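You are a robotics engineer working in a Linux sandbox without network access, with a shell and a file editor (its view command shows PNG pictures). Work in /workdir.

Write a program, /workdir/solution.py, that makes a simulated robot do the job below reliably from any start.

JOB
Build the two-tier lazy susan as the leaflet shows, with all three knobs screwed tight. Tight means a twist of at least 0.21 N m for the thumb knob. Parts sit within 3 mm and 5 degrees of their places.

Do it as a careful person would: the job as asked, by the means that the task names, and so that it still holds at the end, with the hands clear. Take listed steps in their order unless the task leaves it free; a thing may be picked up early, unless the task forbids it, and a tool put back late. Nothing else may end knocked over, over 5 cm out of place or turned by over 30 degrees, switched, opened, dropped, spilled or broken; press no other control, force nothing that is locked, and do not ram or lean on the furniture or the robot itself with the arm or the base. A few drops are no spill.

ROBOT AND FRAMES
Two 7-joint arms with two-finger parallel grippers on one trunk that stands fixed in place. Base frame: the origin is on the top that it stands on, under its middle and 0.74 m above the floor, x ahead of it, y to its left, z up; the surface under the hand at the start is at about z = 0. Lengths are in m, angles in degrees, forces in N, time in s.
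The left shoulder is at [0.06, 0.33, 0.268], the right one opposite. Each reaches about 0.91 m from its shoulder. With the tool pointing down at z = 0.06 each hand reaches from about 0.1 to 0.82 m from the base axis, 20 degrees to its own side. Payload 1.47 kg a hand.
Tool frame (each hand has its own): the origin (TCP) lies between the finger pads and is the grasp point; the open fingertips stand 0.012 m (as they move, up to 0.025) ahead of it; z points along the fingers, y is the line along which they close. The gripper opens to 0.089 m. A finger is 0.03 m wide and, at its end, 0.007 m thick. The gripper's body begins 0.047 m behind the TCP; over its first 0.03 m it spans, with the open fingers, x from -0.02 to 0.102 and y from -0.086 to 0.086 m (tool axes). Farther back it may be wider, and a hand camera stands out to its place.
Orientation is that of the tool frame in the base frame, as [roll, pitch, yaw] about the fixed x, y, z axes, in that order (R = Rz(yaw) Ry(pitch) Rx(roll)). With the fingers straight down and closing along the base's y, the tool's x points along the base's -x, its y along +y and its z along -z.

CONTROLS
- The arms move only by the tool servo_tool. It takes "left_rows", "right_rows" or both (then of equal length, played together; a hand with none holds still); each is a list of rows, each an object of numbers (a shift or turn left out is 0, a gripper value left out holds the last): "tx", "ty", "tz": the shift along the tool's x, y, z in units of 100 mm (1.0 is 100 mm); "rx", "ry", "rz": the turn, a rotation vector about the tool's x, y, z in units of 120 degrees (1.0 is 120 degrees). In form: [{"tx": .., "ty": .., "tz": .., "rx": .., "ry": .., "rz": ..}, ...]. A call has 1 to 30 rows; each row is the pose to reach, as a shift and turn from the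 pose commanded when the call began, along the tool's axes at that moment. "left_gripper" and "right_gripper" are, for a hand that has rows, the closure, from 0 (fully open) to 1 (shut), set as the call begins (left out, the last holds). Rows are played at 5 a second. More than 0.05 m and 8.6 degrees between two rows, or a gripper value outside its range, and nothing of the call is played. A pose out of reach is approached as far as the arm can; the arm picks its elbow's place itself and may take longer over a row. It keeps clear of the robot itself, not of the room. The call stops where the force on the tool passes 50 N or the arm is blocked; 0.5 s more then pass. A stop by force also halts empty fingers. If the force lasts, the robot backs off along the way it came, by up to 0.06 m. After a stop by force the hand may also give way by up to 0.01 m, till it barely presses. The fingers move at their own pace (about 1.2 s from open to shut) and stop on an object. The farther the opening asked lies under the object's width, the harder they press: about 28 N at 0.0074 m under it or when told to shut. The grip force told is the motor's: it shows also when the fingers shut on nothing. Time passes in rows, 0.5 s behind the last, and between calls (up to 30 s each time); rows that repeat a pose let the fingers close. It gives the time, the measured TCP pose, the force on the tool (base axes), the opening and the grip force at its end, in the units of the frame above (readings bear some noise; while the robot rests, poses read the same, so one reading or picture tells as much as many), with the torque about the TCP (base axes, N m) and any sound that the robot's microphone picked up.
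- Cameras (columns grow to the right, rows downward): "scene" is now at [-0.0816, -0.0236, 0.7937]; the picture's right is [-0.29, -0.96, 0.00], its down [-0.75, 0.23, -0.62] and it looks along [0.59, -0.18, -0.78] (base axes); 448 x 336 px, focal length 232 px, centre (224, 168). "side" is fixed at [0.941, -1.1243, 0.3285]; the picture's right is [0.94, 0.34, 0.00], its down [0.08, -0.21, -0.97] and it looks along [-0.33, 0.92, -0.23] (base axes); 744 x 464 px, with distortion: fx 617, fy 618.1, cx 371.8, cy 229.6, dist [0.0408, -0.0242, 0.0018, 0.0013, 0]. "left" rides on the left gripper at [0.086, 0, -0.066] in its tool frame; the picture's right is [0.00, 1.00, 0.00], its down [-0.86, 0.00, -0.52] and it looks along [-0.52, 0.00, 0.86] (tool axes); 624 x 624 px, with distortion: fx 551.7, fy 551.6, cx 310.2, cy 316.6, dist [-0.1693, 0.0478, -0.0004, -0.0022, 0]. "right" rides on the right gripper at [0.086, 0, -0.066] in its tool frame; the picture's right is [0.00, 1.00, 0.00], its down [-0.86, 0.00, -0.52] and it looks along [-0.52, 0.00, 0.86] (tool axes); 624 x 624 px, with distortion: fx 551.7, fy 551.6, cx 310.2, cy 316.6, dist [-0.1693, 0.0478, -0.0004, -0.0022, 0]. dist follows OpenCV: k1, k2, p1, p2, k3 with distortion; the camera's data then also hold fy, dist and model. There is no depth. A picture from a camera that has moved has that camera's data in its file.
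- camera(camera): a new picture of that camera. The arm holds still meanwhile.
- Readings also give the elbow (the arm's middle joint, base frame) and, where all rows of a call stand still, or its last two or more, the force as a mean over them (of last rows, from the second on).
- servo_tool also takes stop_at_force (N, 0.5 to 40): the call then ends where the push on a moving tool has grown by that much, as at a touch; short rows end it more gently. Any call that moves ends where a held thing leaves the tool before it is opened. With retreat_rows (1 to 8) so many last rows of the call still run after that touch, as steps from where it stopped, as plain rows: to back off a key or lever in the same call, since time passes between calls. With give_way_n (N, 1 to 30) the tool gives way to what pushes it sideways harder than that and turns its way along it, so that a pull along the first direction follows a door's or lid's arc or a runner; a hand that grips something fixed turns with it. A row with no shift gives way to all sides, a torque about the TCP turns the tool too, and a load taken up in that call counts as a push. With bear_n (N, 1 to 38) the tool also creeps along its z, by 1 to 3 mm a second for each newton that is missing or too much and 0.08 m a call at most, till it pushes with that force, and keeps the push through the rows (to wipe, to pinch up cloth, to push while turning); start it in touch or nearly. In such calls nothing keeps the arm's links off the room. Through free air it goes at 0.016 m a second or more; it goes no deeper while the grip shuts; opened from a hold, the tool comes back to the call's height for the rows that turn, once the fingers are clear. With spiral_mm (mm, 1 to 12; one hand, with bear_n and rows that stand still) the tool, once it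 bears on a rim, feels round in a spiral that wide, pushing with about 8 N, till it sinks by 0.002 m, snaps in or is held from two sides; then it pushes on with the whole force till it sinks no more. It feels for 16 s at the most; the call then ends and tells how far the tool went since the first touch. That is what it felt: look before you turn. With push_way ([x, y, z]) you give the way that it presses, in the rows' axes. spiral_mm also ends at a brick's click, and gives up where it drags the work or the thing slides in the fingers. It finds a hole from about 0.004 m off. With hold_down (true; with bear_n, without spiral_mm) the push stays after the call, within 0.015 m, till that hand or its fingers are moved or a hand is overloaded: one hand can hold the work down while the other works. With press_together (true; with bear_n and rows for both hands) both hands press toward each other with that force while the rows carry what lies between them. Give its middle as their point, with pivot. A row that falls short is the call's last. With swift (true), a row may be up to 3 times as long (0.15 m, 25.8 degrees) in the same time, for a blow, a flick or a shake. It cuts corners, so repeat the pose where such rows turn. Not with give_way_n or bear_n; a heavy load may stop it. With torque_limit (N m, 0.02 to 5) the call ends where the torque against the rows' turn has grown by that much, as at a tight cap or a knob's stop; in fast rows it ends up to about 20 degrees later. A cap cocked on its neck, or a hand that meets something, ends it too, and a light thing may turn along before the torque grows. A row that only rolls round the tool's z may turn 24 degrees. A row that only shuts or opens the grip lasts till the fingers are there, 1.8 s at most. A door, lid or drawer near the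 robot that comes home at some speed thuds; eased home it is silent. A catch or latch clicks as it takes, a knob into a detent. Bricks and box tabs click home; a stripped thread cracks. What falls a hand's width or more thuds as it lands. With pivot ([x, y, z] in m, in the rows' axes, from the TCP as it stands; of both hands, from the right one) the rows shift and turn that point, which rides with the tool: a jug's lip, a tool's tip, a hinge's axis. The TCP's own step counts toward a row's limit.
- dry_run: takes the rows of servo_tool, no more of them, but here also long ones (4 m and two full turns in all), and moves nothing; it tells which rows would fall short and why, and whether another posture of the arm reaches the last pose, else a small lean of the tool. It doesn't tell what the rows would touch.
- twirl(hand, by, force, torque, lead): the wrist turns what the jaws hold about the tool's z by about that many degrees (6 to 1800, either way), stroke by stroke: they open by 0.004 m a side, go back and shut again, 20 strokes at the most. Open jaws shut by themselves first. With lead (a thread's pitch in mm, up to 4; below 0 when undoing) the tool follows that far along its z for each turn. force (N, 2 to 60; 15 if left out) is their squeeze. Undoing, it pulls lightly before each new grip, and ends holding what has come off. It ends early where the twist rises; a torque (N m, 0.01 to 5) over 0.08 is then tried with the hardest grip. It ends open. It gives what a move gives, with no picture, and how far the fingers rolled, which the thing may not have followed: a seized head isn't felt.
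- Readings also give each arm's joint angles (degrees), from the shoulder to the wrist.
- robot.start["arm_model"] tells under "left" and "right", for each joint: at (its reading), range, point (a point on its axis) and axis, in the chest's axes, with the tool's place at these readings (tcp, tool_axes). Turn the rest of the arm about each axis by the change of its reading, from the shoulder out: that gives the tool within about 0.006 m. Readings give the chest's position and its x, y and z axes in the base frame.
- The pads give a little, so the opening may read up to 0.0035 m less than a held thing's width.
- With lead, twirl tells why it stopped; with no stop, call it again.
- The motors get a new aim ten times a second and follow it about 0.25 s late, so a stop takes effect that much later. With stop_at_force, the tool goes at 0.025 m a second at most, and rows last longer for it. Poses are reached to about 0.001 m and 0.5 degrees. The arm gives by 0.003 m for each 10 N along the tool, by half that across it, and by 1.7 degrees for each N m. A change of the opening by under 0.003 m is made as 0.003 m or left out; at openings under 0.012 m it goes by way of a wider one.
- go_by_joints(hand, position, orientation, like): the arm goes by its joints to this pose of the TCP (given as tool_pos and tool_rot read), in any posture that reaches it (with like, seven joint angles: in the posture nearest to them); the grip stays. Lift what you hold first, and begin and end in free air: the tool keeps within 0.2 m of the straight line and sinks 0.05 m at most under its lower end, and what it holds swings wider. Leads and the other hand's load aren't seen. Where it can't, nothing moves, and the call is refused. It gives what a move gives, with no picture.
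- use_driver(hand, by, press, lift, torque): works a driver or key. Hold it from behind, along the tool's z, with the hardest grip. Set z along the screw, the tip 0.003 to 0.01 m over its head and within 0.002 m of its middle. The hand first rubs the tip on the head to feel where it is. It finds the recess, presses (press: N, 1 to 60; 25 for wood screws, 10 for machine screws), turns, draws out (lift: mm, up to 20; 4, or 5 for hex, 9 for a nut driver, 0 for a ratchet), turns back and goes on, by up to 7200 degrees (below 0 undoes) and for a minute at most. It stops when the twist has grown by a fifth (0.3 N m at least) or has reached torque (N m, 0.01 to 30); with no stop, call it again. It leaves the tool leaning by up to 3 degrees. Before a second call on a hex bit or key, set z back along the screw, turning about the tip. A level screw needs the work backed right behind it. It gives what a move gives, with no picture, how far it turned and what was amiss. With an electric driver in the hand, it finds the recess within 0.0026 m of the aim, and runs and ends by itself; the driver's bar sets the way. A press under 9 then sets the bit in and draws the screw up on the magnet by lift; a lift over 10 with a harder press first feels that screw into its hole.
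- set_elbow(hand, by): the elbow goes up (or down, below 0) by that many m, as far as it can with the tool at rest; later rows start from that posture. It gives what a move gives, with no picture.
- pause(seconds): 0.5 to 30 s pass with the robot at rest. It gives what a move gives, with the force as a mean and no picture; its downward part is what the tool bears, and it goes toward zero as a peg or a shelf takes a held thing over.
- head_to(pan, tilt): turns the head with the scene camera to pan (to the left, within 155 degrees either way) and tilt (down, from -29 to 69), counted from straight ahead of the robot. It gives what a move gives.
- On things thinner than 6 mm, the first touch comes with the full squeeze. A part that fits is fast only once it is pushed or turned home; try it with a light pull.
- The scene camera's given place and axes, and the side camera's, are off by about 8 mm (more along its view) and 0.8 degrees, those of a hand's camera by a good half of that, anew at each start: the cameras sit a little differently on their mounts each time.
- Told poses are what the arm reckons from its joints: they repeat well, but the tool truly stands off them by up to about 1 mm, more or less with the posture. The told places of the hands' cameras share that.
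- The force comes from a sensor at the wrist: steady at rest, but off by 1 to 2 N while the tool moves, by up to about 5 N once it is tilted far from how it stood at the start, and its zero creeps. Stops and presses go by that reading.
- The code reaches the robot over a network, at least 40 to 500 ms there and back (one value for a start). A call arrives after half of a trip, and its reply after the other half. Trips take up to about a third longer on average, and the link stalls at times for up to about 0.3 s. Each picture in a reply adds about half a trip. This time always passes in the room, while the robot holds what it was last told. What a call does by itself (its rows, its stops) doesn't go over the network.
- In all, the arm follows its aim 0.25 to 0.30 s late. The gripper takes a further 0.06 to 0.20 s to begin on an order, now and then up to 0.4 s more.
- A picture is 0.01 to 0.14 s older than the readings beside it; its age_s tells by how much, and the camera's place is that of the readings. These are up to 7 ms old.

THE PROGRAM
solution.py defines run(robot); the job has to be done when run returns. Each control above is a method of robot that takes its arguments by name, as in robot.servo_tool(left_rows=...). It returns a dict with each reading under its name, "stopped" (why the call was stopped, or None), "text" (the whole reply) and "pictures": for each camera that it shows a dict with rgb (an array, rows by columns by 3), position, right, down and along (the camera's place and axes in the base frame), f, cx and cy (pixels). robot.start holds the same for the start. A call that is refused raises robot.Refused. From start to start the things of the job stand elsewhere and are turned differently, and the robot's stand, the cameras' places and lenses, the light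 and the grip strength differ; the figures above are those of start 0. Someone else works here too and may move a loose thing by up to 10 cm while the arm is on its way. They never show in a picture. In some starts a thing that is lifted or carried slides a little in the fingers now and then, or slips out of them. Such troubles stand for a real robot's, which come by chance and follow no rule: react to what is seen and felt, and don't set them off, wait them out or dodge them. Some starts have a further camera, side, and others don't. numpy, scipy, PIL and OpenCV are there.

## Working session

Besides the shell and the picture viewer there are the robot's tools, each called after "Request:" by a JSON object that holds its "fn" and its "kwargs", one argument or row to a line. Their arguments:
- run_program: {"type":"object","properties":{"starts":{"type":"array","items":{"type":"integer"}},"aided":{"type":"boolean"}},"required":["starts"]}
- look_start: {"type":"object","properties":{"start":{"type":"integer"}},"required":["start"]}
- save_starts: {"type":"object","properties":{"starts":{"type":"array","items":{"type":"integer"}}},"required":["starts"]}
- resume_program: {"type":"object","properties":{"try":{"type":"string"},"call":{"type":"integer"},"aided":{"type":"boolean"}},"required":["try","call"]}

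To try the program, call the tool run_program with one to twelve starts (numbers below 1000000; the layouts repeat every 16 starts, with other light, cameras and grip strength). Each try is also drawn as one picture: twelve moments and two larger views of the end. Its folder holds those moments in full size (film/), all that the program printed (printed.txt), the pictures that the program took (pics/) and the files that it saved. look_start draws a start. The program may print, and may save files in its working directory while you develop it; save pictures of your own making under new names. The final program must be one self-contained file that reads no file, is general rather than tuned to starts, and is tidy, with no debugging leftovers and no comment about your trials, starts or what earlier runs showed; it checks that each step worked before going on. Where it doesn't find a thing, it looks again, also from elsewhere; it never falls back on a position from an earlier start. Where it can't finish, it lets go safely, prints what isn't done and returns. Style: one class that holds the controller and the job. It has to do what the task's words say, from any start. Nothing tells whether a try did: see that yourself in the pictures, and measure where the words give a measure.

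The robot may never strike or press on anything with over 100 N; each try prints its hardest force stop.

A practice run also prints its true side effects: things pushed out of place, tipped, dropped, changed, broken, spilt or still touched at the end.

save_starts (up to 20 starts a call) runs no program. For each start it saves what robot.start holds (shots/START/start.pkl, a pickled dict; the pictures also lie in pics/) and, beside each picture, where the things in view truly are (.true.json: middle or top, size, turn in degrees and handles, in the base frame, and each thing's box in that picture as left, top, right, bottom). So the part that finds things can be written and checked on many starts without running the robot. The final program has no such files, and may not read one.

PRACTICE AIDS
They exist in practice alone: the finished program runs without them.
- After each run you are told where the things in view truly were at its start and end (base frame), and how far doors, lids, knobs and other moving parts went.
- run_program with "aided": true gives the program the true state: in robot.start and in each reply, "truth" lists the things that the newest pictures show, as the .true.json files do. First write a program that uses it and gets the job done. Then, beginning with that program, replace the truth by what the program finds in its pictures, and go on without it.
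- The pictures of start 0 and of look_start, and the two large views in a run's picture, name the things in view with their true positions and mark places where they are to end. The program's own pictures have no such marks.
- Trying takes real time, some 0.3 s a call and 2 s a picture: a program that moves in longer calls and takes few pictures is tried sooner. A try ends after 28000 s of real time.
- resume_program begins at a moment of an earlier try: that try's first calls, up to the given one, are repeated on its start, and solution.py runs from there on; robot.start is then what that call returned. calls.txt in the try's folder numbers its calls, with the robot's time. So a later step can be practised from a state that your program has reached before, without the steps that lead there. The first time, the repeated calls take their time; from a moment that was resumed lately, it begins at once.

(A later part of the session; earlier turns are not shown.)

```bash
cd /workdir && sed -n 600,1165p p2.py
```

```text
                return
        pose = find_disc(views, round_solids(MODELS[deck]), region, SEATS[deck][0][2, 3])
        if pose is not None:
            self.axis = shift(*(pose - self.axis)[:2, 3]) @ self.axis

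    def top_deck(self):
        return "upper tier" if self.built["upper tier"] else "lower tier"

    def survey(self):
        views = []
        for hand in sorted(SIDES, key=lambda hand: hand != self.hand):
            self.use(hand)
            views += self.scan()
        self.take_stock(views)

    def rise(self, kind, pose):
        """How far a part stands above the height of its seat."""
        return (pose - self.axis @ SEATS[kind][0])[2, 3]

    def off_seats(self, kind, poses):
        """Those of the poses that are nowhere near a seat, however the carousel is turned."""
        return [pose for pose in poses if abs(apart(pose, self.axis) - SEATS[kind][0][0, 3]) > 0.01
                or abs(self.rise(kind, pose)) > 0.025 or tilt_of(pose) > 20]

    def is_seated(self, kind, pose):
        return tilt_of(pose) < 3 and self.rise(kind, pose) < 0.0035 + THREAD_TRAVEL * (kind == "knob")

    def inspect(self, kind):
        """Measures the assembly from close by and notes which parts of this kind are in place."""
        support = SUPPORT[kind]
        self.grip(FULL_GAP)
        spot = self.axis @ shift(z=SEATS[support][0][2, 3] + 0.04 * (support == "lower tier"))
        swing = 45 + 10 * (self.surveys % 3)
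        views = [self.look_at(spot, 0.25, heading, 15) for heading in (swing, -swing)]
        self.loose[kind] = self.off_seats(kind, self.loose[kind])
        if kind.endswith("tier"):
            self.inspect_tier(views, kind)
        else:
            self.inspect_seats(views, kind)
        self.inspector = self.hand

    def inspect_tier(self, views, kind):
        pose = refit(views, kind, self.axis @ SEATS[kind][0], 0.009, self.standing_on(kind))
        self.built[kind] = []
        if pose is None:
            self.measure_deck(views, SUPPORT[kind])
        elif self.is_seated(kind, pose):
            self.built[kind] = SEATS[kind]
            self.follow_deck(pose)
        else:
            self.loose[kind] = [pose]

    def inspect_seats(self, views, kind):
        deck = SUPPORT[kind]
        vacant = [inv(self.axis @ SEATS[deck][0]) @ seat for seat in self.free_seats(kind)]
        self.measure_deck(views, deck, placed(MODELS[kind], vacant))
        self.built[kind] = []
        least, doubt = (0.38, 0.005) if kind == "knob" else (0.48, 0.0024)
        for seat in SEATS[kind]:
            pose = refit(views, kind, self.axis @ seat, 0.009, least=least)
            if pose is not None and self.is_seated(kind, pose) and apart(pose, self.axis @ seat) < doubt:
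                self.built[kind].append(seat @ shift(z=self.rise(kind, pose) * (kind == "knob")))
            elif pose is not None:
                self.loose[kind].insert(0, pose)
        self.measure_deck(views, deck)

    def measure_deck(self, views, deck, guests=()):
        seat = self.axis @ SEATS[deck][0]
        pose = refit(views, deck, seat, 0.009, self.standing_on(deck), guests)
        if pose is None or tilt_of(pose) > 3:
            raise RuntimeError(f"the {deck} isn't where it was")
        self.follow_deck(pose)
        self.axis[2, 3] = np.clip(self.axis[2, 3] + pose[2, 3] - seat[2, 3], -0.002, 0.002)

    def follow_deck(self, pose):
        self.axis = shift(*pose[:2, 3], self.axis[2, 3]) @ turn("z", yaw_of(pose))

    def standing_on(self, deck):
        """The solids of fitted posts and knobs that show above a part, in that part's frame."""
        shapes = [shape for kind in ("post", "knob")
                  for shape in placed(MODELS[kind], [inv(SEATS[deck][0]) @ seat for seat in self.built[kind]])]
        return [shape for shape in shapes if shape.z1 > 0.008]

    # ------------------------------------------------------------ planning

    def free_seats(self, kind, turned=0):
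        return [self.axis @ turn("z", turned) @ seat @ shift(z=RELEASE_HEIGHT.get(kind, 0))
                for seat in SEATS[kind] if all(apart(seat, taken) > 0.02 for taken in self.built[kind])]

    def maps(self, but=None, assembly=True):
        return [height_map(self.obstacles(but, assembly), margin) for margin in (0.004, 0.014)]

    def strain(self, hand, tool, gap, maps, floor=0.0):
        """How awkward a tool pose is; infinite where the hand can't get there."""
        if -tool[2, 2] < np.cos(58 * DEG) or abs(tool[2, 1]) > 0.45:
            return np.inf
        lean = np.arccos(min(-tool[2, 2], 1))
        spare = min(spare_reach(hand, shift(z=z) @ tool) for z in (0, 0.05)) - 0.03 * lean ** 2
        if spare < 0.001 or recline(hand, shift(z=0.06) @ tool) > 36:
            return np.inf
        ahead = bearing(hand, tool) * DEG
        roll = abs(coordinates(hand, tool)[5] - ahead)
        tight, roomy = (headroom(heights, tool, hand_points(gap), floor) for heights in maps)
        room = self.room(hand, tool) - 0.02 * lean ** 2
        if tight < -0.001 or room < 0 or roll + lean / 2 > 150 * DEG:
            return np.inf
        outward = max(tool[:2, 2] @ (np.cos(ahead), np.sin(ahead)) - 0.2, 0)
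        posture = 0.3 * roll ** 2 + 4 * lean + 4 * outward + 8 * abs(tool[2, 1])
        sunk = max(BOARD_HEIGHT + 0.002 - apply(tool, hand_points(gap))[:, 2].min(), 0)
        cramped = (120 * max(0.025 - room, 0)) ** 2 + 2 * (roomy < -0.001) + 250 * sunk
        return posture + 60 * max(0.02 - spare, 0) + cramped

    def easiest(self, hand, kind, way, poses, maps):
        """The least strain of a grip on a part at any of these poses, and the equivalent pose that gives it."""
        spins = twist(grid(0, 0, 0, 0, 0, np.arange(0, 360, SYMMETRY[kind]) * DEG))
        floors = [apply(pose, CLOUDS[kind])[:, 2].min() for pose in poses]
        options = [(self.strain(hand, spun @ way.tool, way.width + 0.016, maps, floor), spun)
                   for pose, floor in zip(poses, floors) for spun in pose @ spins]
        return min(options, key=lambda option: option[0], default=(np.inf, None))

    def takes(self, kind, pose, maps):
        """The ways in which a hand can take a part: (hand, grip, strain, equivalent pose)."""
        options = [(hand, way, *self.easiest(hand, kind, way, [pose], maps))
                   for hand, way in product(SIDES, GRASPS[kind])]
        return [option for option in options if option[2] < np.inf]

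    def plan(self, kind, pose, takes, targets, maps):
        """The easiest way for one hand to bring a part to one of the targets, or None."""
        plans = []
        for hand, way, cost, source in takes:
            more, target = self.easiest(hand, kind, way, targets, maps)
            if more < np.inf:
                spin = inv(pose) @ source
                cost += more + way.cost + 0.5 * (hand != self.hand)
                plans.append(Plan(cost, hand, kind, pose, spin @ way.tool, way.width, target @ inv(spin)))
        return min(plans, key=lambda plan: plan.cost, default=None)

    def bare_places(self, kind, attitudes, toward, but=None):
        """Poses in which a part could be put down, nearest first; farther off, fewer spots are kept."""
        spots = [shift(x, y) for x, y in grid(np.arange(0.36, 0.72, 0.03), span(0.66, 0.03))
                 if (self.table.find_simplex(grid((x - 0.01, x + 0.04), y)) >= 0).all()]
        spots = sorted((spot for spot in spots if apart(spot, self.axis) > 0.18), key=lambda spot: apart(spot, toward))

        def fitting(spot, heights):
            poses = [resting(kind, spot @ attitude @ inv(middle_of(kind))) for attitude in attitudes]
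            return [pose for pose in poses if headroom(heights, pose, CLOUDS[kind]) > 0
                    and looks_bare(self.overview, apply(pose, CLOUDS[kind]))]

        for margin in (0.03, 0.014):
            heights = height_map(self.obstacles(but), margin)
            places = list(filter(None, (fitting(spot, heights) for spot in spots)))
            if len(places) > 5:
                break
        kept = (np.linspace(0, 1, 21) ** 2 * len(places)).astype(int)
        return [pose for number, poses in enumerate(places) if number in kept for pose in poses]

    def plan_aside(self, kind, pose, toward):
        """A plan to stand a part on a bare spot, or else to lay it down, at best so that it can be stood up next."""
        maps = self.maps(but=pose)
        on_side = [turn("yz", (90, angle)) for angle in range(0, 360, 30) if kind not in DISCS]
        stands, lies = (self.bare_places(kind, attitudes, toward, pose) for attitudes in ([np.eye(4)], on_side))
        if kind in self.homes and headroom(maps[0], self.homes[kind], CLOUDS[kind]) > 0:
            stands.append(self.homes[kind])
        takes, rated = self.takes(kind, pose, maps), []
        for plan in filter(None, (self.plan(kind, pose, takes, [place], maps) for place in stands + lies)):
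            cost = plan.cost + 25 * apart(plan.target, toward)
            if tilt_of(plan.target) > 20:
                if any(other < cost + 5 for other, _ in rated):
                    continue
                roomy, near = [maps[1]] * 2, sorted(stands, key=lambda place: apart(place, plan.target))[:5]
                sequel = self.plan(kind, plan.target, self.takes(kind, plan.target, roomy), near, roomy)
                cost += 5 + sequel.cost if sequel else 16 + 60 * abs(plan.target[1, 3])
            rated.append((cost, plan))
        return min(rated, key=lambda pair: pair[0], default=(0, None))[1]

    # ------------------------------------------------------------ handling parts

    def pick(self, plan):
        """Looks at the part from two sides, grips it and lifts it clear."""
        kind, pose, opening = plan.kind, plan.pose, plan.width + 0.016
        self.use(plan.hand)
        if self.room(self.hand, pose @ plan.grasp) < 0.05:
            self.face(pose)
        top = apply(pose, CLOUDS[kind])[:, 2].max()
        lift = shift(z=top + 0.015 - apply(pose @ plan.grasp, hand_points(opening))[:, 2].min())
        roomy = headroom(self.maps()[1], lift @ pose @ plan.grasp, hand_points(0.06)) > 0.005
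        self.grip(0.06 if roomy else opening)
        heading = coordinates(self.hand, pose @ plan.grasp)[5] / DEG - bearing(self.hand, pose)
        distance = 0.26 if kind.endswith("tier") else 0.2
        views = [self.look_at(pose @ middle_of(kind), distance, heading - np.copysign(60, heading), 5)]
        for _ in range(4):
            pose = refit(views, kind, pose)
            if pose is None or refit(views[-1:], kind, pose, play=MM) is None:
                raise RuntimeError(f"the {kind} isn't where it was")
            if len(views) > 1 and apart(pose @ plan.grasp, self.tool) < 0.003:
                break
            self.travel(lift @ pose @ plan.grasp)
            views.append(self.look())
        self.move(lift @ pose @ plan.grasp)
        if apart(pose @ plan.grasp, self.tool) > 0.004:
            raise RuntimeError(f"the {kind} is out of reach")
        self.grip(opening)
        force = self.steady_force()
        if self.descend(lift[2, 3], 3 * MM, 5) and self.tool[2, 3] > (pose @ plan.grasp)[2, 3] + 0.0035:
            raise RuntimeError(f"the fingers met something above the {kind}")
        self.grip(0)
        if abs(self.gap - plan.width) > min(0.004, plan.width / 2):
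            raise RuntimeError(f"the fingers didn't close on the {kind}")
        hold = inv(self.look().tool) @ pose
        hold = shift(y=-(hold @ plan.grasp)[1, 3]) @ hold
        if plan.width < 0.005:
            hold = shift(z=0.02) @ turn("x", np.copysign(RIM_SAG, hold[1, 3])) @ shift(z=-0.02) @ hold
        self.load = SimpleNamespace(kind=kind, gripped=hold, hold=hold, width=self.gap, origin=pose, views=[])
        self.loose[kind] = [other for other in self.loose[kind] if other is not plan.pose]
        if kind == "knob" and self.rides(kind, pose) and self.is_fast(force):
            self.release()
            raise RuntimeError("the knob is fast on its stud")
        if self.built["lower tier"]:
            self.draw_out(apply(pose, CLOUDS[kind]) - self.axis[:3, 3])
        self.move(shift(z=0.028) @ self.tool)

    def draw_out(self, points):
        """Slides the gripped part, given by its points from the carousel's axis, out from under the lower tier."""
        radii = np.where(points[:, 2] < 0.02, norm(points[:, :2], axis=1), np.inf)
        if radii.min() < 0.1:
            self.move(shift(*points[radii.argmin(), :2] * (0.106 / radii.min() - 1), 0.001) @ self.tool)

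    def holding(self):
        return self.load is not None and self.gap > self.load.width / 2

    def check_grip(self):
        if not self.holding():
            raise RuntimeError(f"the {self.load.kind} slipped out of the fingers")

    def check_load(self):
        """Makes sure that the part is still held and sees how it sits in the fingers."""
        self.check_grip()
        load = self.load
        load.views = [*load.views[-1:], self.look()]
        load.hold = held_pose(load.views, load.kind, load.gripped)
        return load.views[-1]

    def steady_force(self):
        self.note(self.robot.pause(seconds=1))
        return np.array(self.reading[self.hand + "_wrist_force"])

    def is_fast(self, unloaded):
        """Tries the load with a light pull, and takes the pull back if its stud holds it."""
        start = self.tool
        self.move(shift(z=0.006) @ start)
        fast = norm((self.steady_force() - unloaded) / (1.6, 1.6, 0.7)) > 1
        if fast:
            self.move(start)
        return fast

    def lower_load(self, target, height):
        """Lowers the load from height onto target; returns whether it went home without catching."""
        kind = self.load.kind
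        self.move(shift(z=height) @ target @ inv(self.load.hold))
        force, torque = self.steady_force(), self.torque()
        self.descend(height + 0.004)
        levered = kind == "upper tier" and norm(self.torque() - torque) > 0.22
        home = (self.tool @ self.load.hold - target)[2, 3] < CAUGHT[kind] and not levered
        return home or kind == "knob" and self.is_fast(force)

    def release(self):
        """Opens the fingers and lifts them off the part."""
        self.check_grip()
        kind, pose = self.load.kind, self.tool @ self.load.hold
        self.loose[kind].insert(0, pose)
        self.grip(self.load.width + 0.011)
        self.load = None
        lowest = apply(self.tool, hand_points(round(self.gap, 3)))[:, 2].min()
        self.move(shift(z=apply(pose, CLOUDS[kind])[:, 2].max() + 0.015 - lowest) @ self.tool)

    def seat_load(self, target):
        """Brings the load over its seat, lines it up by sight and lowers it home."""
        kind = self.load.kind
        self.travel(shift(z=HOVER[kind]) @ target @ inv(self.load.hold))
        for dx, dy, spin in (np.multiply(nudge, sign) for nudge in NUDGES for sign in (1, -1)):
            for _ in range(3):
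                target = self.sight_seat(self.check_load()) @ target
                goal = shift(z=ENTRY[kind] + 0.006) @ target @ inv(self.load.hold)
                if norm(goal[:3, 3] - self.tool[:3, 3]) < 0.002 and angle_between(goal, self.tool) < 1.5:
                    break
                self.move(goal)
            aside = shift(*self.tool[:2, :2] @ (dx * MM, dy * MM)) @ self.axis @ turn("z", spin) @ inv(self.axis)
            if self.lower_load(aside @ target, ENTRY[kind] + 0.005):
                return self.release()
            self.move(goal)
        raise RuntimeError(f"the {kind} didn't go into its place")

    def sight_seat(self, view):
        """Measures the support past the load; returns how far it stands from where it was taken to be."""
        kind = self.load.kind
        if kind.endswith("tier"):
            return np.eye(4)
        support = SUPPORT[kind]
        before = self.axis @ SEATS[support][0]
        view = without(view, [(kind, view.tool @ self.load.hold)])
        freedom = (1, 1, 0, 0, 0, 2 * (kind != "ring"))
        pose, quality = fit([view], MODELS[support] + self.standing_on(support), before, freedom, reach=6)
        if quality < 0.3:
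            raise RuntimeError(f"the {support} isn't where it was")
        self.axis = pose @ inv(SEATS[support][0])
        return pose @ inv(before)

    def set_aside(self, kind, pose, toward):
        """Moves a part to a bare spot; returns False if there is no way to."""
        plan = self.plan_aside(kind, pose, toward)
        if plan:
            self.pick(plan)
            self.put_down(plan.target)
        return plan is not None

    def regrip(self, kind, pose):
        """Sets an awkward part aside. If fitted posts are in the way, takes one out or turns the carousel."""
        if self.set_aside(kind, pose, shift(0.5, pose[1, 3]) if tilt_of(pose) > 20 else shift(0.45)):
            return
        if kind == "post" and self.built[kind] and self.rides(kind, pose):
            fitted = self.axis @ self.built[kind].pop()
            self.loose[kind].append(fitted)
            self.set_aside(kind, fitted, shift(0.6, np.copysign(0.4, fitted[1, 3])))
        elif self.built["lower tier"] and apart(pose @ middle_of(kind), self.axis) < 0.19:
            self.turn_carousel(70)
        else:
            raise RuntimeError(f"no hand can take hold of the {kind}")

    def rides(self, kind, pose):
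        """Whether a loose part lies on the carousel."""
        return apart(pose @ middle_of(kind), self.axis) < 0.093

    def put_down(self, target):
        self.travel(shift(z=0.028) @ target @ inv(self.load.hold))
        self.descend(0.042, 1.5 * MM)
        self.release()

    def turn_carousel(self, angle):
        """Pinches the top tier's rim and leads it round by angle."""
        rim = SEATS[self.top_deck()][0][2, 3] + MODELS[self.top_deck()][0].z1
        steps = np.linspace(0, angle, 2 + int(abs(angle) / 15))
        maps = self.maps(assembly=False)
        options = []
        for hand, side, spin in product(SIDES, (1, -1), range(0, 360, 15)):
            pinch = grasp((0, 93.5 * side, rim / MM - 8), 3, spin=spin).tool
            if min(apart(pinch, station) for station in STATIONS) > 0.055:
                way = [self.axis @ turn("z", step) @ pinch for step in steps]
                options.append((max(self.strain(hand, tool, 0.02, maps) for tool in way), hand, way))
        cost, hand, way = min(options, key=lambda option: option[0])
        if cost == np.inf:
            raise RuntimeError("no hand can turn the carousel")
        self.use(hand)
        self.grip(0.018)
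        self.travel(shift(z=0.025) @ way[0])
        if self.descend(0.025, 2 * MM):
            raise RuntimeError("the fingers met something above the rim")
        self.grip(0)
        self.glide([coordinates(hand, tool) for tool in way], 0.005)
        self.grip(0.016)
        moved = self.axis @ turn("z", angle) @ inv(self.axis)
        for kind, poses in self.loose.items():
            poses[:] = [moved @ pose if self.rides(kind, pose) else pose for pose in poses]
        self.axis, self.inspector = moved @ self.axis, None
        self.move(shift(z=0.03) @ self.tool)

    def arrange(self, kind):
        """A plan for the next part of a kind, one on the carousel first; turns or regrips where needed."""
        for _ in range(8):
            poses, parts = self.loose[kind][:self.lacking(kind)], []
            for pose in [pose for pose in poses if self.rides(kind, pose)] or poses:
                maps = self.maps(but=pose)
                parts.append((pose, [take for take in self.takes(kind, pose, maps) if take[1].seats], maps))
            if not parts:
                raise RuntimeError(f"no loose {kind} was seen")
            for angle in sorted(range(-180, 180, 20), key=abs) if self.built["lower tier"] else [0]:
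                seats = self.free_seats(kind, angle)
                plans = [self.plan(kind, pose, takes, seats, maps) for pose, takes, maps in parts]
                if any(plans):
                    break
            if not any(plans):
                self.regrip(kind, parts[self.surveys % len(parts)][0])
            elif angle:
                self.turn_carousel(np.clip(angle + np.copysign(20, angle), -120, 120))
            else:
                return min(filter(None, plans), key=lambda plan: plan.cost)
        raise RuntimeError(f"the {kind} can't be brought to its place")

    def add(self, kind):
        """Puts all parts of a kind in their places and checks each by sight."""
        self.clear_space(kind)
        if self.inspector is None and (self.built["ring"] or self.surveys):
            self.use("left" if self.axis[1, 3] > -0.1 * SIDES[self.hand] else "right")
            self.inspect(kind)
        for _ in range(12):
            if not self.lacking(kind):
                return
            self.uncover_studs()
            plan = self.arrange(kind)
            known = len(self.loose[kind] + self.built[kind])
            self.use(plan.hand)
            if self.inspector == plan.hand:
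                self.pick(plan)
                self.seat_load(plan.target)
            self.inspect(kind)
            if len(self.loose[kind] + self.built[kind]) < known:
                raise RuntimeError(f"a {kind} has left its place")
        raise RuntimeError(f"the {kind} doesn't stay in its place")

    def uncover_studs(self):
        """Takes off an upper tier that has missed the studs, so that they can be measured anew."""
        for pose in self.loose["upper tier"][:1]:
            if self.rides("upper tier", pose) and self.set_aside("upper tier", pose, pose):
                self.inspector = None

    def clear_space(self, due):
        """Moves away a disc that covers its own support, and knobs that the tiers would put out of the hand's reach."""
        for kind, room in KEEP_CLEAR.get(due, {}).items():
            for pose in self.off_seats(kind, self.loose[kind][:3]):
                if apart(pose, self.axis) < room:
                    self.set_aside(kind, pose, pose)

    # ------------------------------------------------------------ screwing

    def roll(self, angle, sink=0.0, stride=23, **options):
        """Rolls the tool clockwise about its own axis; returns whether it went the whole way."""
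        shares = np.linspace(0, 1, 2 + int(abs(angle) / stride))[1:]
        return self.follow([self.tool @ shift(z=sink * s) @ turn("z", angle * s) for s in shares], **options)

    def torque(self):
        return np.array(self.reading[self.hand + "_wrist_torque"])

    def knob_grip(self, knob):
        """The tool pose that takes a knob across the carousel's radius, with the wrist wound back."""
        x, y, _ = knob[:3, 3] - self.axis[:3, 3]
        wound = bearing(self.hand, knob) + 70
        heading = wound + wrap(np.degrees(np.arctan2(y, x)) - wound, 180)
        return shift(x, y, 0.17) @ shift(*self.axis[:3, 3]) @ pointing_down(heading)

    def reach_knob(self, station):
        """Sets the open fingers of the hand that reaches it best round a knob."""
        def spare(hand, angle):
            above = self.axis @ turn("z", angle) @ STATIONS[station] @ shift(z=0.21)
            return spare_reach(hand, above @ pointing_down(0))

        hand = max(SIDES, key=lambda hand: min(spare(hand, 0), 0.03) + 0.001 * (hand == self.hand))
        if spare(hand, 0) < 0.005:
            self.turn_carousel(max((-90, -60, 60, 90), key=lambda angle: spare(hand, angle)))
        self.use(hand)
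        self.inspect("knob")
        if self.lacking("knob"):
            raise RuntimeError("a knob isn't on its stud")
        self.grip(0.04)
        knob = self.axis @ self.built["knob"][station]
        self.travel(shift(z=0.036) @ self.knob_grip(knob))
        seen, _ = fit([self.look()], MODELS["knob"], knob, (0.3, 0.3, 0, 0, 0, 0), reach=6)
        self.move(shift(z=0.025) @ seen @ inv(knob) @ self.knob_grip(knob))
        if self.descend(0.025, 2.5 * MM, 5):
            raise RuntimeError("the fingers met something above the knob")

    def grip_knob(self):
        self.grip(0)
        if abs(self.gap - 0.028) > 0.004:
            raise RuntimeError("the fingers didn't close on the knob")

    def wind_back(self, start, rest):
        """Lets go of the knob without any twist left in the frame, and rolls back to start."""
        for _ in range(10):
            if self.torque()[2] - rest < 0.045:
                break
            self.roll(-np.clip(12 * (self.torque()[2] - rest), 1, 2.5))
        self.grip(0.046)
        angle = (coordinates(self.hand, self.tool)[5] - coordinates(self.hand, start)[5]) / DEG
        if not self.roll(angle, self.tool[2, 3] - start[2, 3], np.clip(abs(angle) / 8, 8, 23), torque_limit=0.15):
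            raise RuntimeError("the open fingers caught on the knob")

    def tighten(self, rest):
        """Turns the gripped knob in small steps; returns whether it is tight. Weak fingers slip short of the aim."""
        twists, levels = [0.0], [0.0] * 5
        for _ in range(26):
            self.roll(5)
            twists.append(self.torque()[2] - rest)
            levels.append(max(levels[-1], np.mean(twists[-2:])))
            slipping = levels[-1] - levels[-6] < 0.005
            if levels[-1] > (TIGHT if slipping else TIGHT_AIM):
                return True
        return False

    def screw(self, station):
        """Runs a knob down its stud stroke by stroke, and tightens it once it is snug."""
        self.add("knob")
        self.reach_knob(station)
        start, idle = self.tool, []
        stroke = coordinates(self.hand, start)[5] / DEG - bearing(self.hand, start) + 150
        snug = False
        for _ in range(int(4500 / stroke)):
            idle.append(self.torque()[2])
            self.grip_knob()
            tight = snug and self.tighten(np.mean(idle))
            snug = not snug and not self.roll(stroke, stroke / 360 * MM, 18, torque_limit=0.08)
            self.wind_back(start, np.mean(idle))
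            if tight:
                return self.move(shift(z=0.04) @ self.tool)
        raise RuntimeError("the knob didn't come tight")

    def check_knobs(self):
        """Looks whether all knobs have run down onto the tier, and screws any that hasn't."""
        self.inspect("knob")
        self.add("knob")
        for station in range(3):
            if self.rise("knob", self.axis @ self.built["knob"][station]) > THREAD_TRAVEL / 2:
                self.screw(station)

    # ------------------------------------------------------------ the job

    def refuge(self):
        """Where to put the load down when a step has failed."""
        load, maps = self.load, self.maps()
        attitude = shift(*-load.origin[:3, 3]) @ load.origin
        for pose in self.bare_places(load.kind, [attitude] * (load.kind not in DISCS), shift(0.5, load.origin[1, 3])):
            if self.strain(self.hand, pose @ inv(load.hold), 0.04, maps) < np.inf:
                return pose
        return load.origin

    def let_go(self):
        """Puts down what is still held, opens the fingers and lifts the hand clear."""
        with suppress(RuntimeError):
            if self.holding():
                self.put_down(self.refuge())
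        if self.holding():
            self.descend(0.18, 2 * MM)
        self.load = None
        self.grip(min(self.gap + 0.014, FULL_GAP))
        with suppress(RuntimeError):
            self.move(shift(z=np.clip(0.22 - self.tool[2, 3], 0.01, 0.1)) @ self.tool)

    def attempt(self, step, *arguments):
        """Tries a step several times, looking over the table anew after each failure."""
        for tried in range(8):
            try:
                if tried and self.table is not None:
                    self.survey()
                step(*arguments)
                return True
            except (RuntimeError, self.robot.Refused) as trouble:
                print(f"Setback: {trouble}")
                self.surveys += 1
                self.inspector = None
                self.let_go()
        return False

    def build(self):
        steps = [("find the parts", self.get_ready)]
        steps += [(f"fit each {kind}", self.add, kind) for kind in GRASPS]
        steps += [(f"tighten knob {station + 1}", self.screw, station) for station in range(3)]
        steps += [("check the knobs", self.check_knobs)]
        for self.hand in SIDES:
            self.raise_elbow()
        while steps and self.attempt(*steps[0][1:]):
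            steps.pop(0)
        with suppress(RuntimeError):
            self.park()
        print("Not done: " + "; ".join(step[0] for step in steps) if steps else "The lazy susan is built.")


def run(robot):
    LazySusanBuilder(robot).build()
```

```bash
cd /workdir && ls runs/037_start140 | head; sed -n 486,512p runs/037_start140/calls.txt | cut -c1-220; cat u1.py; cat mk.sh; cat dbg.py
```

```text
calls.txt
film
film.png
pics
printed.txt
solution.py
486 1159.2 s servo_tool
487 1160.1 s go_by_joints
488 1161.6 s servo_tool
489 1163.7 s servo_tool
490 1163.9 s camera
491 1167.3 s servo_tool
492 1167.5 s camera
493 1169.1 s servo_tool
494 1170.6 s servo_tool
495 1172.3 s pause
496 1176.9 s servo_tool
497 1178.6 s servo_tool
498 1178.8 s camera
499 1181.4 s servo_tool
500 1185.9 s servo_tool
501 1186.0 s camera
502 1190.7 s servo_tool
503 1194.2 s servo_tool
504 1195.5 s servo_tool
505 1199.1 s servo_tool
506 1200.4 s servo_tool
507 1203.7 s servo_tool
508 1205.4 s servo_tool
509 1209.5 s servo_tool
510 1209.7 s camera
511 1211.9 s servo_tool
512 1212.0 s camera
import json,glob
from PIL import Image
exec(open('/workdir/p1.py').read()+open('/workdir/p2.py').read())
def V(run,n,gap=FULL_GAP,corr=np.eye(4)):
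    f=glob.glob(f'/workdir/runs/{run}/pics/{n:03d}_*.png')[0]
    p=json.load(open(f[:-4]+'.json')); p['rgb']=np.array(Image.open(f).convert('RGB'))
    v=make_view(p,gap,CAMERA_MOUNT,corr); v.n=n; return v
def S(x): return '(%.1f %.1f %.1f y%.1f t%.1f)' % (*(x[:3, 3] * 1e3), yaw_of(x), tilt_of(x))
cd /workdir; cat p1.py p2.py dbg.py > solution.py; python3 -c "import solution"


# ================================================================ development logging
import builtins, pickle, time, traceback, functools
_LOG = SimpleNamespace(calls=0, t=0.0, depth=0, pics=[], truth=[], me=None)
def _w(*a):
    with open('log.txt', 'a') as f: f.write('%4d %6.1f ' % (_LOG.calls, _LOG.t) + ' ' * _LOG.depth + ' '.join(map(str, a)) + '\n')
def print(*a):
    builtins.print(_LOG.calls, *a); _w('PRINT', *a)
def _S(x):
    if isinstance(x, np.ndarray) and x.shape == (4, 4): return '(%.1f %.1f %.1f y%.1f t%.1f)' % (*(x[:3, 3] * 1e3), yaw_of(x), tilt_of(x))
    if isinstance(x, Plan): return 'Plan[%.1f %s %s at %s tool %s -> %s tool %s]' % (x.cost, x.hand, x.kind, _S(x.pose), _S(x.pose @ x.grasp), _S(x.target), _S(x.target @ x.grasp))
    if isinstance(x, Solid): return ''
    if isinstance(x, SimpleNamespace): return 'v%s' % getattr(x, 'n', '?')
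    if isinstance(x, (list, tuple)): return '[' + ' '.join(map(_S, x)) + ']'
    if isinstance(x, dict): return '{' + ' '.join('%s:%s' % (k, _S(v)) for k, v in x.items()) + '}'
    if isinstance(x, (float, np.floating)): return '%.4g' % x
    return str(x)
_NAMES = {'base': 'lazy susan base', 'ring': 'ball ring', 'post': 'square post', 'knob': 'thumb knob'}
def _T(kind, pose=None):
    o = [t for t in _LOG.truth or [] if t['name'] == _NAMES.get(kind, kind)]
    c = lambda t: np.array(t.get('centre', t.get('top')))
    if pose is not None and o: o = [min(o, key=lambda t: norm(c(t) - pose[:3, 3]))]
    return ' '.join('T<%.1f %.1f %.1f y%s t%s>' % (*(c(t)[:2] * 1e3), t['foot_top_z'][0] * 1e3, t.get('yaw'), t.get('tilt')) for t in o)
class _Robot:
    def __init__(s, r): s._r = r; s.start = r.start; s.Refused = r.Refused
    def __getattr__(s, name):
        def call(**kw):
            _LOG.calls += 1
            r = getattr(s._r, name)(**kw)
            _LOG.t = r.get('time', _LOG.t)
            if name == 'camera': _LOG.truth = r.get('truth')
            else:
                h = _LOG.me.hand
                extra = {k: v for k, v in r.items() if not k.startswith(('left_', 'right_', 'chest', 'head')) and 'allow a turn' not in k and k not in ('stopped', 'text', 'time', 'truth', 'pictures', 'arm_model')}
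                with open('moves.txt', 'a') as f:
                    f.write('%4d %6.1f %s %s n%d %s pos %s rot %s F %s M %s gap %s gf %s j %s %s %s\n' % (_LOG.calls, _LOG.t, name[:5], h[0], len(kw.get(h + '_rows', [])), {k[-8:]: round(v, 2) for k, v in kw.items() if isinstance(v, (int, float))} or '', r[h + '_tool_pos'], r[h + '_tool_rot'], r[h + '_wrist_force'], r[h + '_wrist_torque'], r[h + '_finger_gap'], r[h + '_grasp_force'], [round(j) for j in r[h + '_joint angles']], r['stopped'] or '', extra or ''))
                extra = {k: v for k, v in extra.items() if 'mean' not in k and not k.startswith('stopped') and 'so far' not in k}
                if extra: (print if any('leant' in k for k in extra) else _w)('EXTRA', extra)
            return r
        return call
def _trace(f, method=True, after=None):
    @functools.wraps(f)
    def g(*a, **kw):
        args = a[1:] if method else a
        if method and f.__name__ in _OPEN: _w(f.__name__ + ':', *map(_S, args))
        _LOG.depth += 1; t = time.process_time()
        try: out = f(*a, **kw)
        finally: _LOG.depth -= 1
        t = time.process_time() - t
        if after or f.__name__ not in _OPEN: _w(f.__name__, *(map(_S, args) if f.__name__ not in _OPEN else ''), '=>', _S(out), after(a, out) if after else '', '%.0fs' % t if t > 2 else '')
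        return out
    return g
_OPEN = ('pick', 'seat_load', 'set_aside', 'regrip', 'put_down', 'turn_carousel', 'add', 'screw', 'tighten', 'survey', 'let_go', 'inspect', 'release')
_B = LazySusanBuilder
_AFTER = {'inspect': lambda a, o: 'axis ' + _S(a[0].axis) + ' built ' + _S(a[0].built[a[1]]),
          'take_stock': lambda a, o: 'axis ' + _S(a[0].axis) + ' ' + _S(a[0].loose),
          'calibrate': lambda a, o: _S(a[0].corrections[a[0].hand]), 'screw': lambda a, o: '', 'tighten': lambda a, o: '',
          'find_surroundings': lambda a, o: _S(a[0].leaflet) + _S(a[0].swivels)}
for _n in set(_OPEN) | set(_AFTER) | {'lower_load', 'sight_seat', 'is_fast', 'steady_force'}:
    if hasattr(_B, _n): setattr(_B, _n, _trace(getattr(_B, _n), True, _AFTER.get(_n)))
refit = _trace(refit, False, lambda a, o: _T(a[1], a[2]))
held_pose = _trace(held_pose, False, lambda a, o: 'world ' + _S(a[0][-1].tool @ o) + _T(a[1], a[0][-1].tool))
_look = _B.look
def _look2(self):
    v = _look(self); v.n = _LOG.calls
    _LOG.pics.append(dict(n=v.n, hand=self.hand, gap=v.gap, corr=self.corrections[self.hand], mount=self.mounts[self.hand], told=v.told, focal=v.focal, centre=v.centre, dist=v.distortion, truth=_LOG.truth,
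                          load=self.load and dict(vars(self.load)), axis=self.axis, built=dict(self.built), loose={k: list(p) for k, p in self.loose.items()}, leaflet=self.leaflet, by=[f.name for f in traceback.extract_stack()[-7:-1] if f.name != 'g']))
    pickle.dump(_LOG.pics, open('pics.pkl', 'wb'))
    return v
_B.look = _look2
def run(robot):
    _LOG.me = _B(_Robot(robot))
    try: _LOG.me.build()
    except Exception: print(traceback.format_exc()[-1500:])
    _w('cpu', time.process_time())
```

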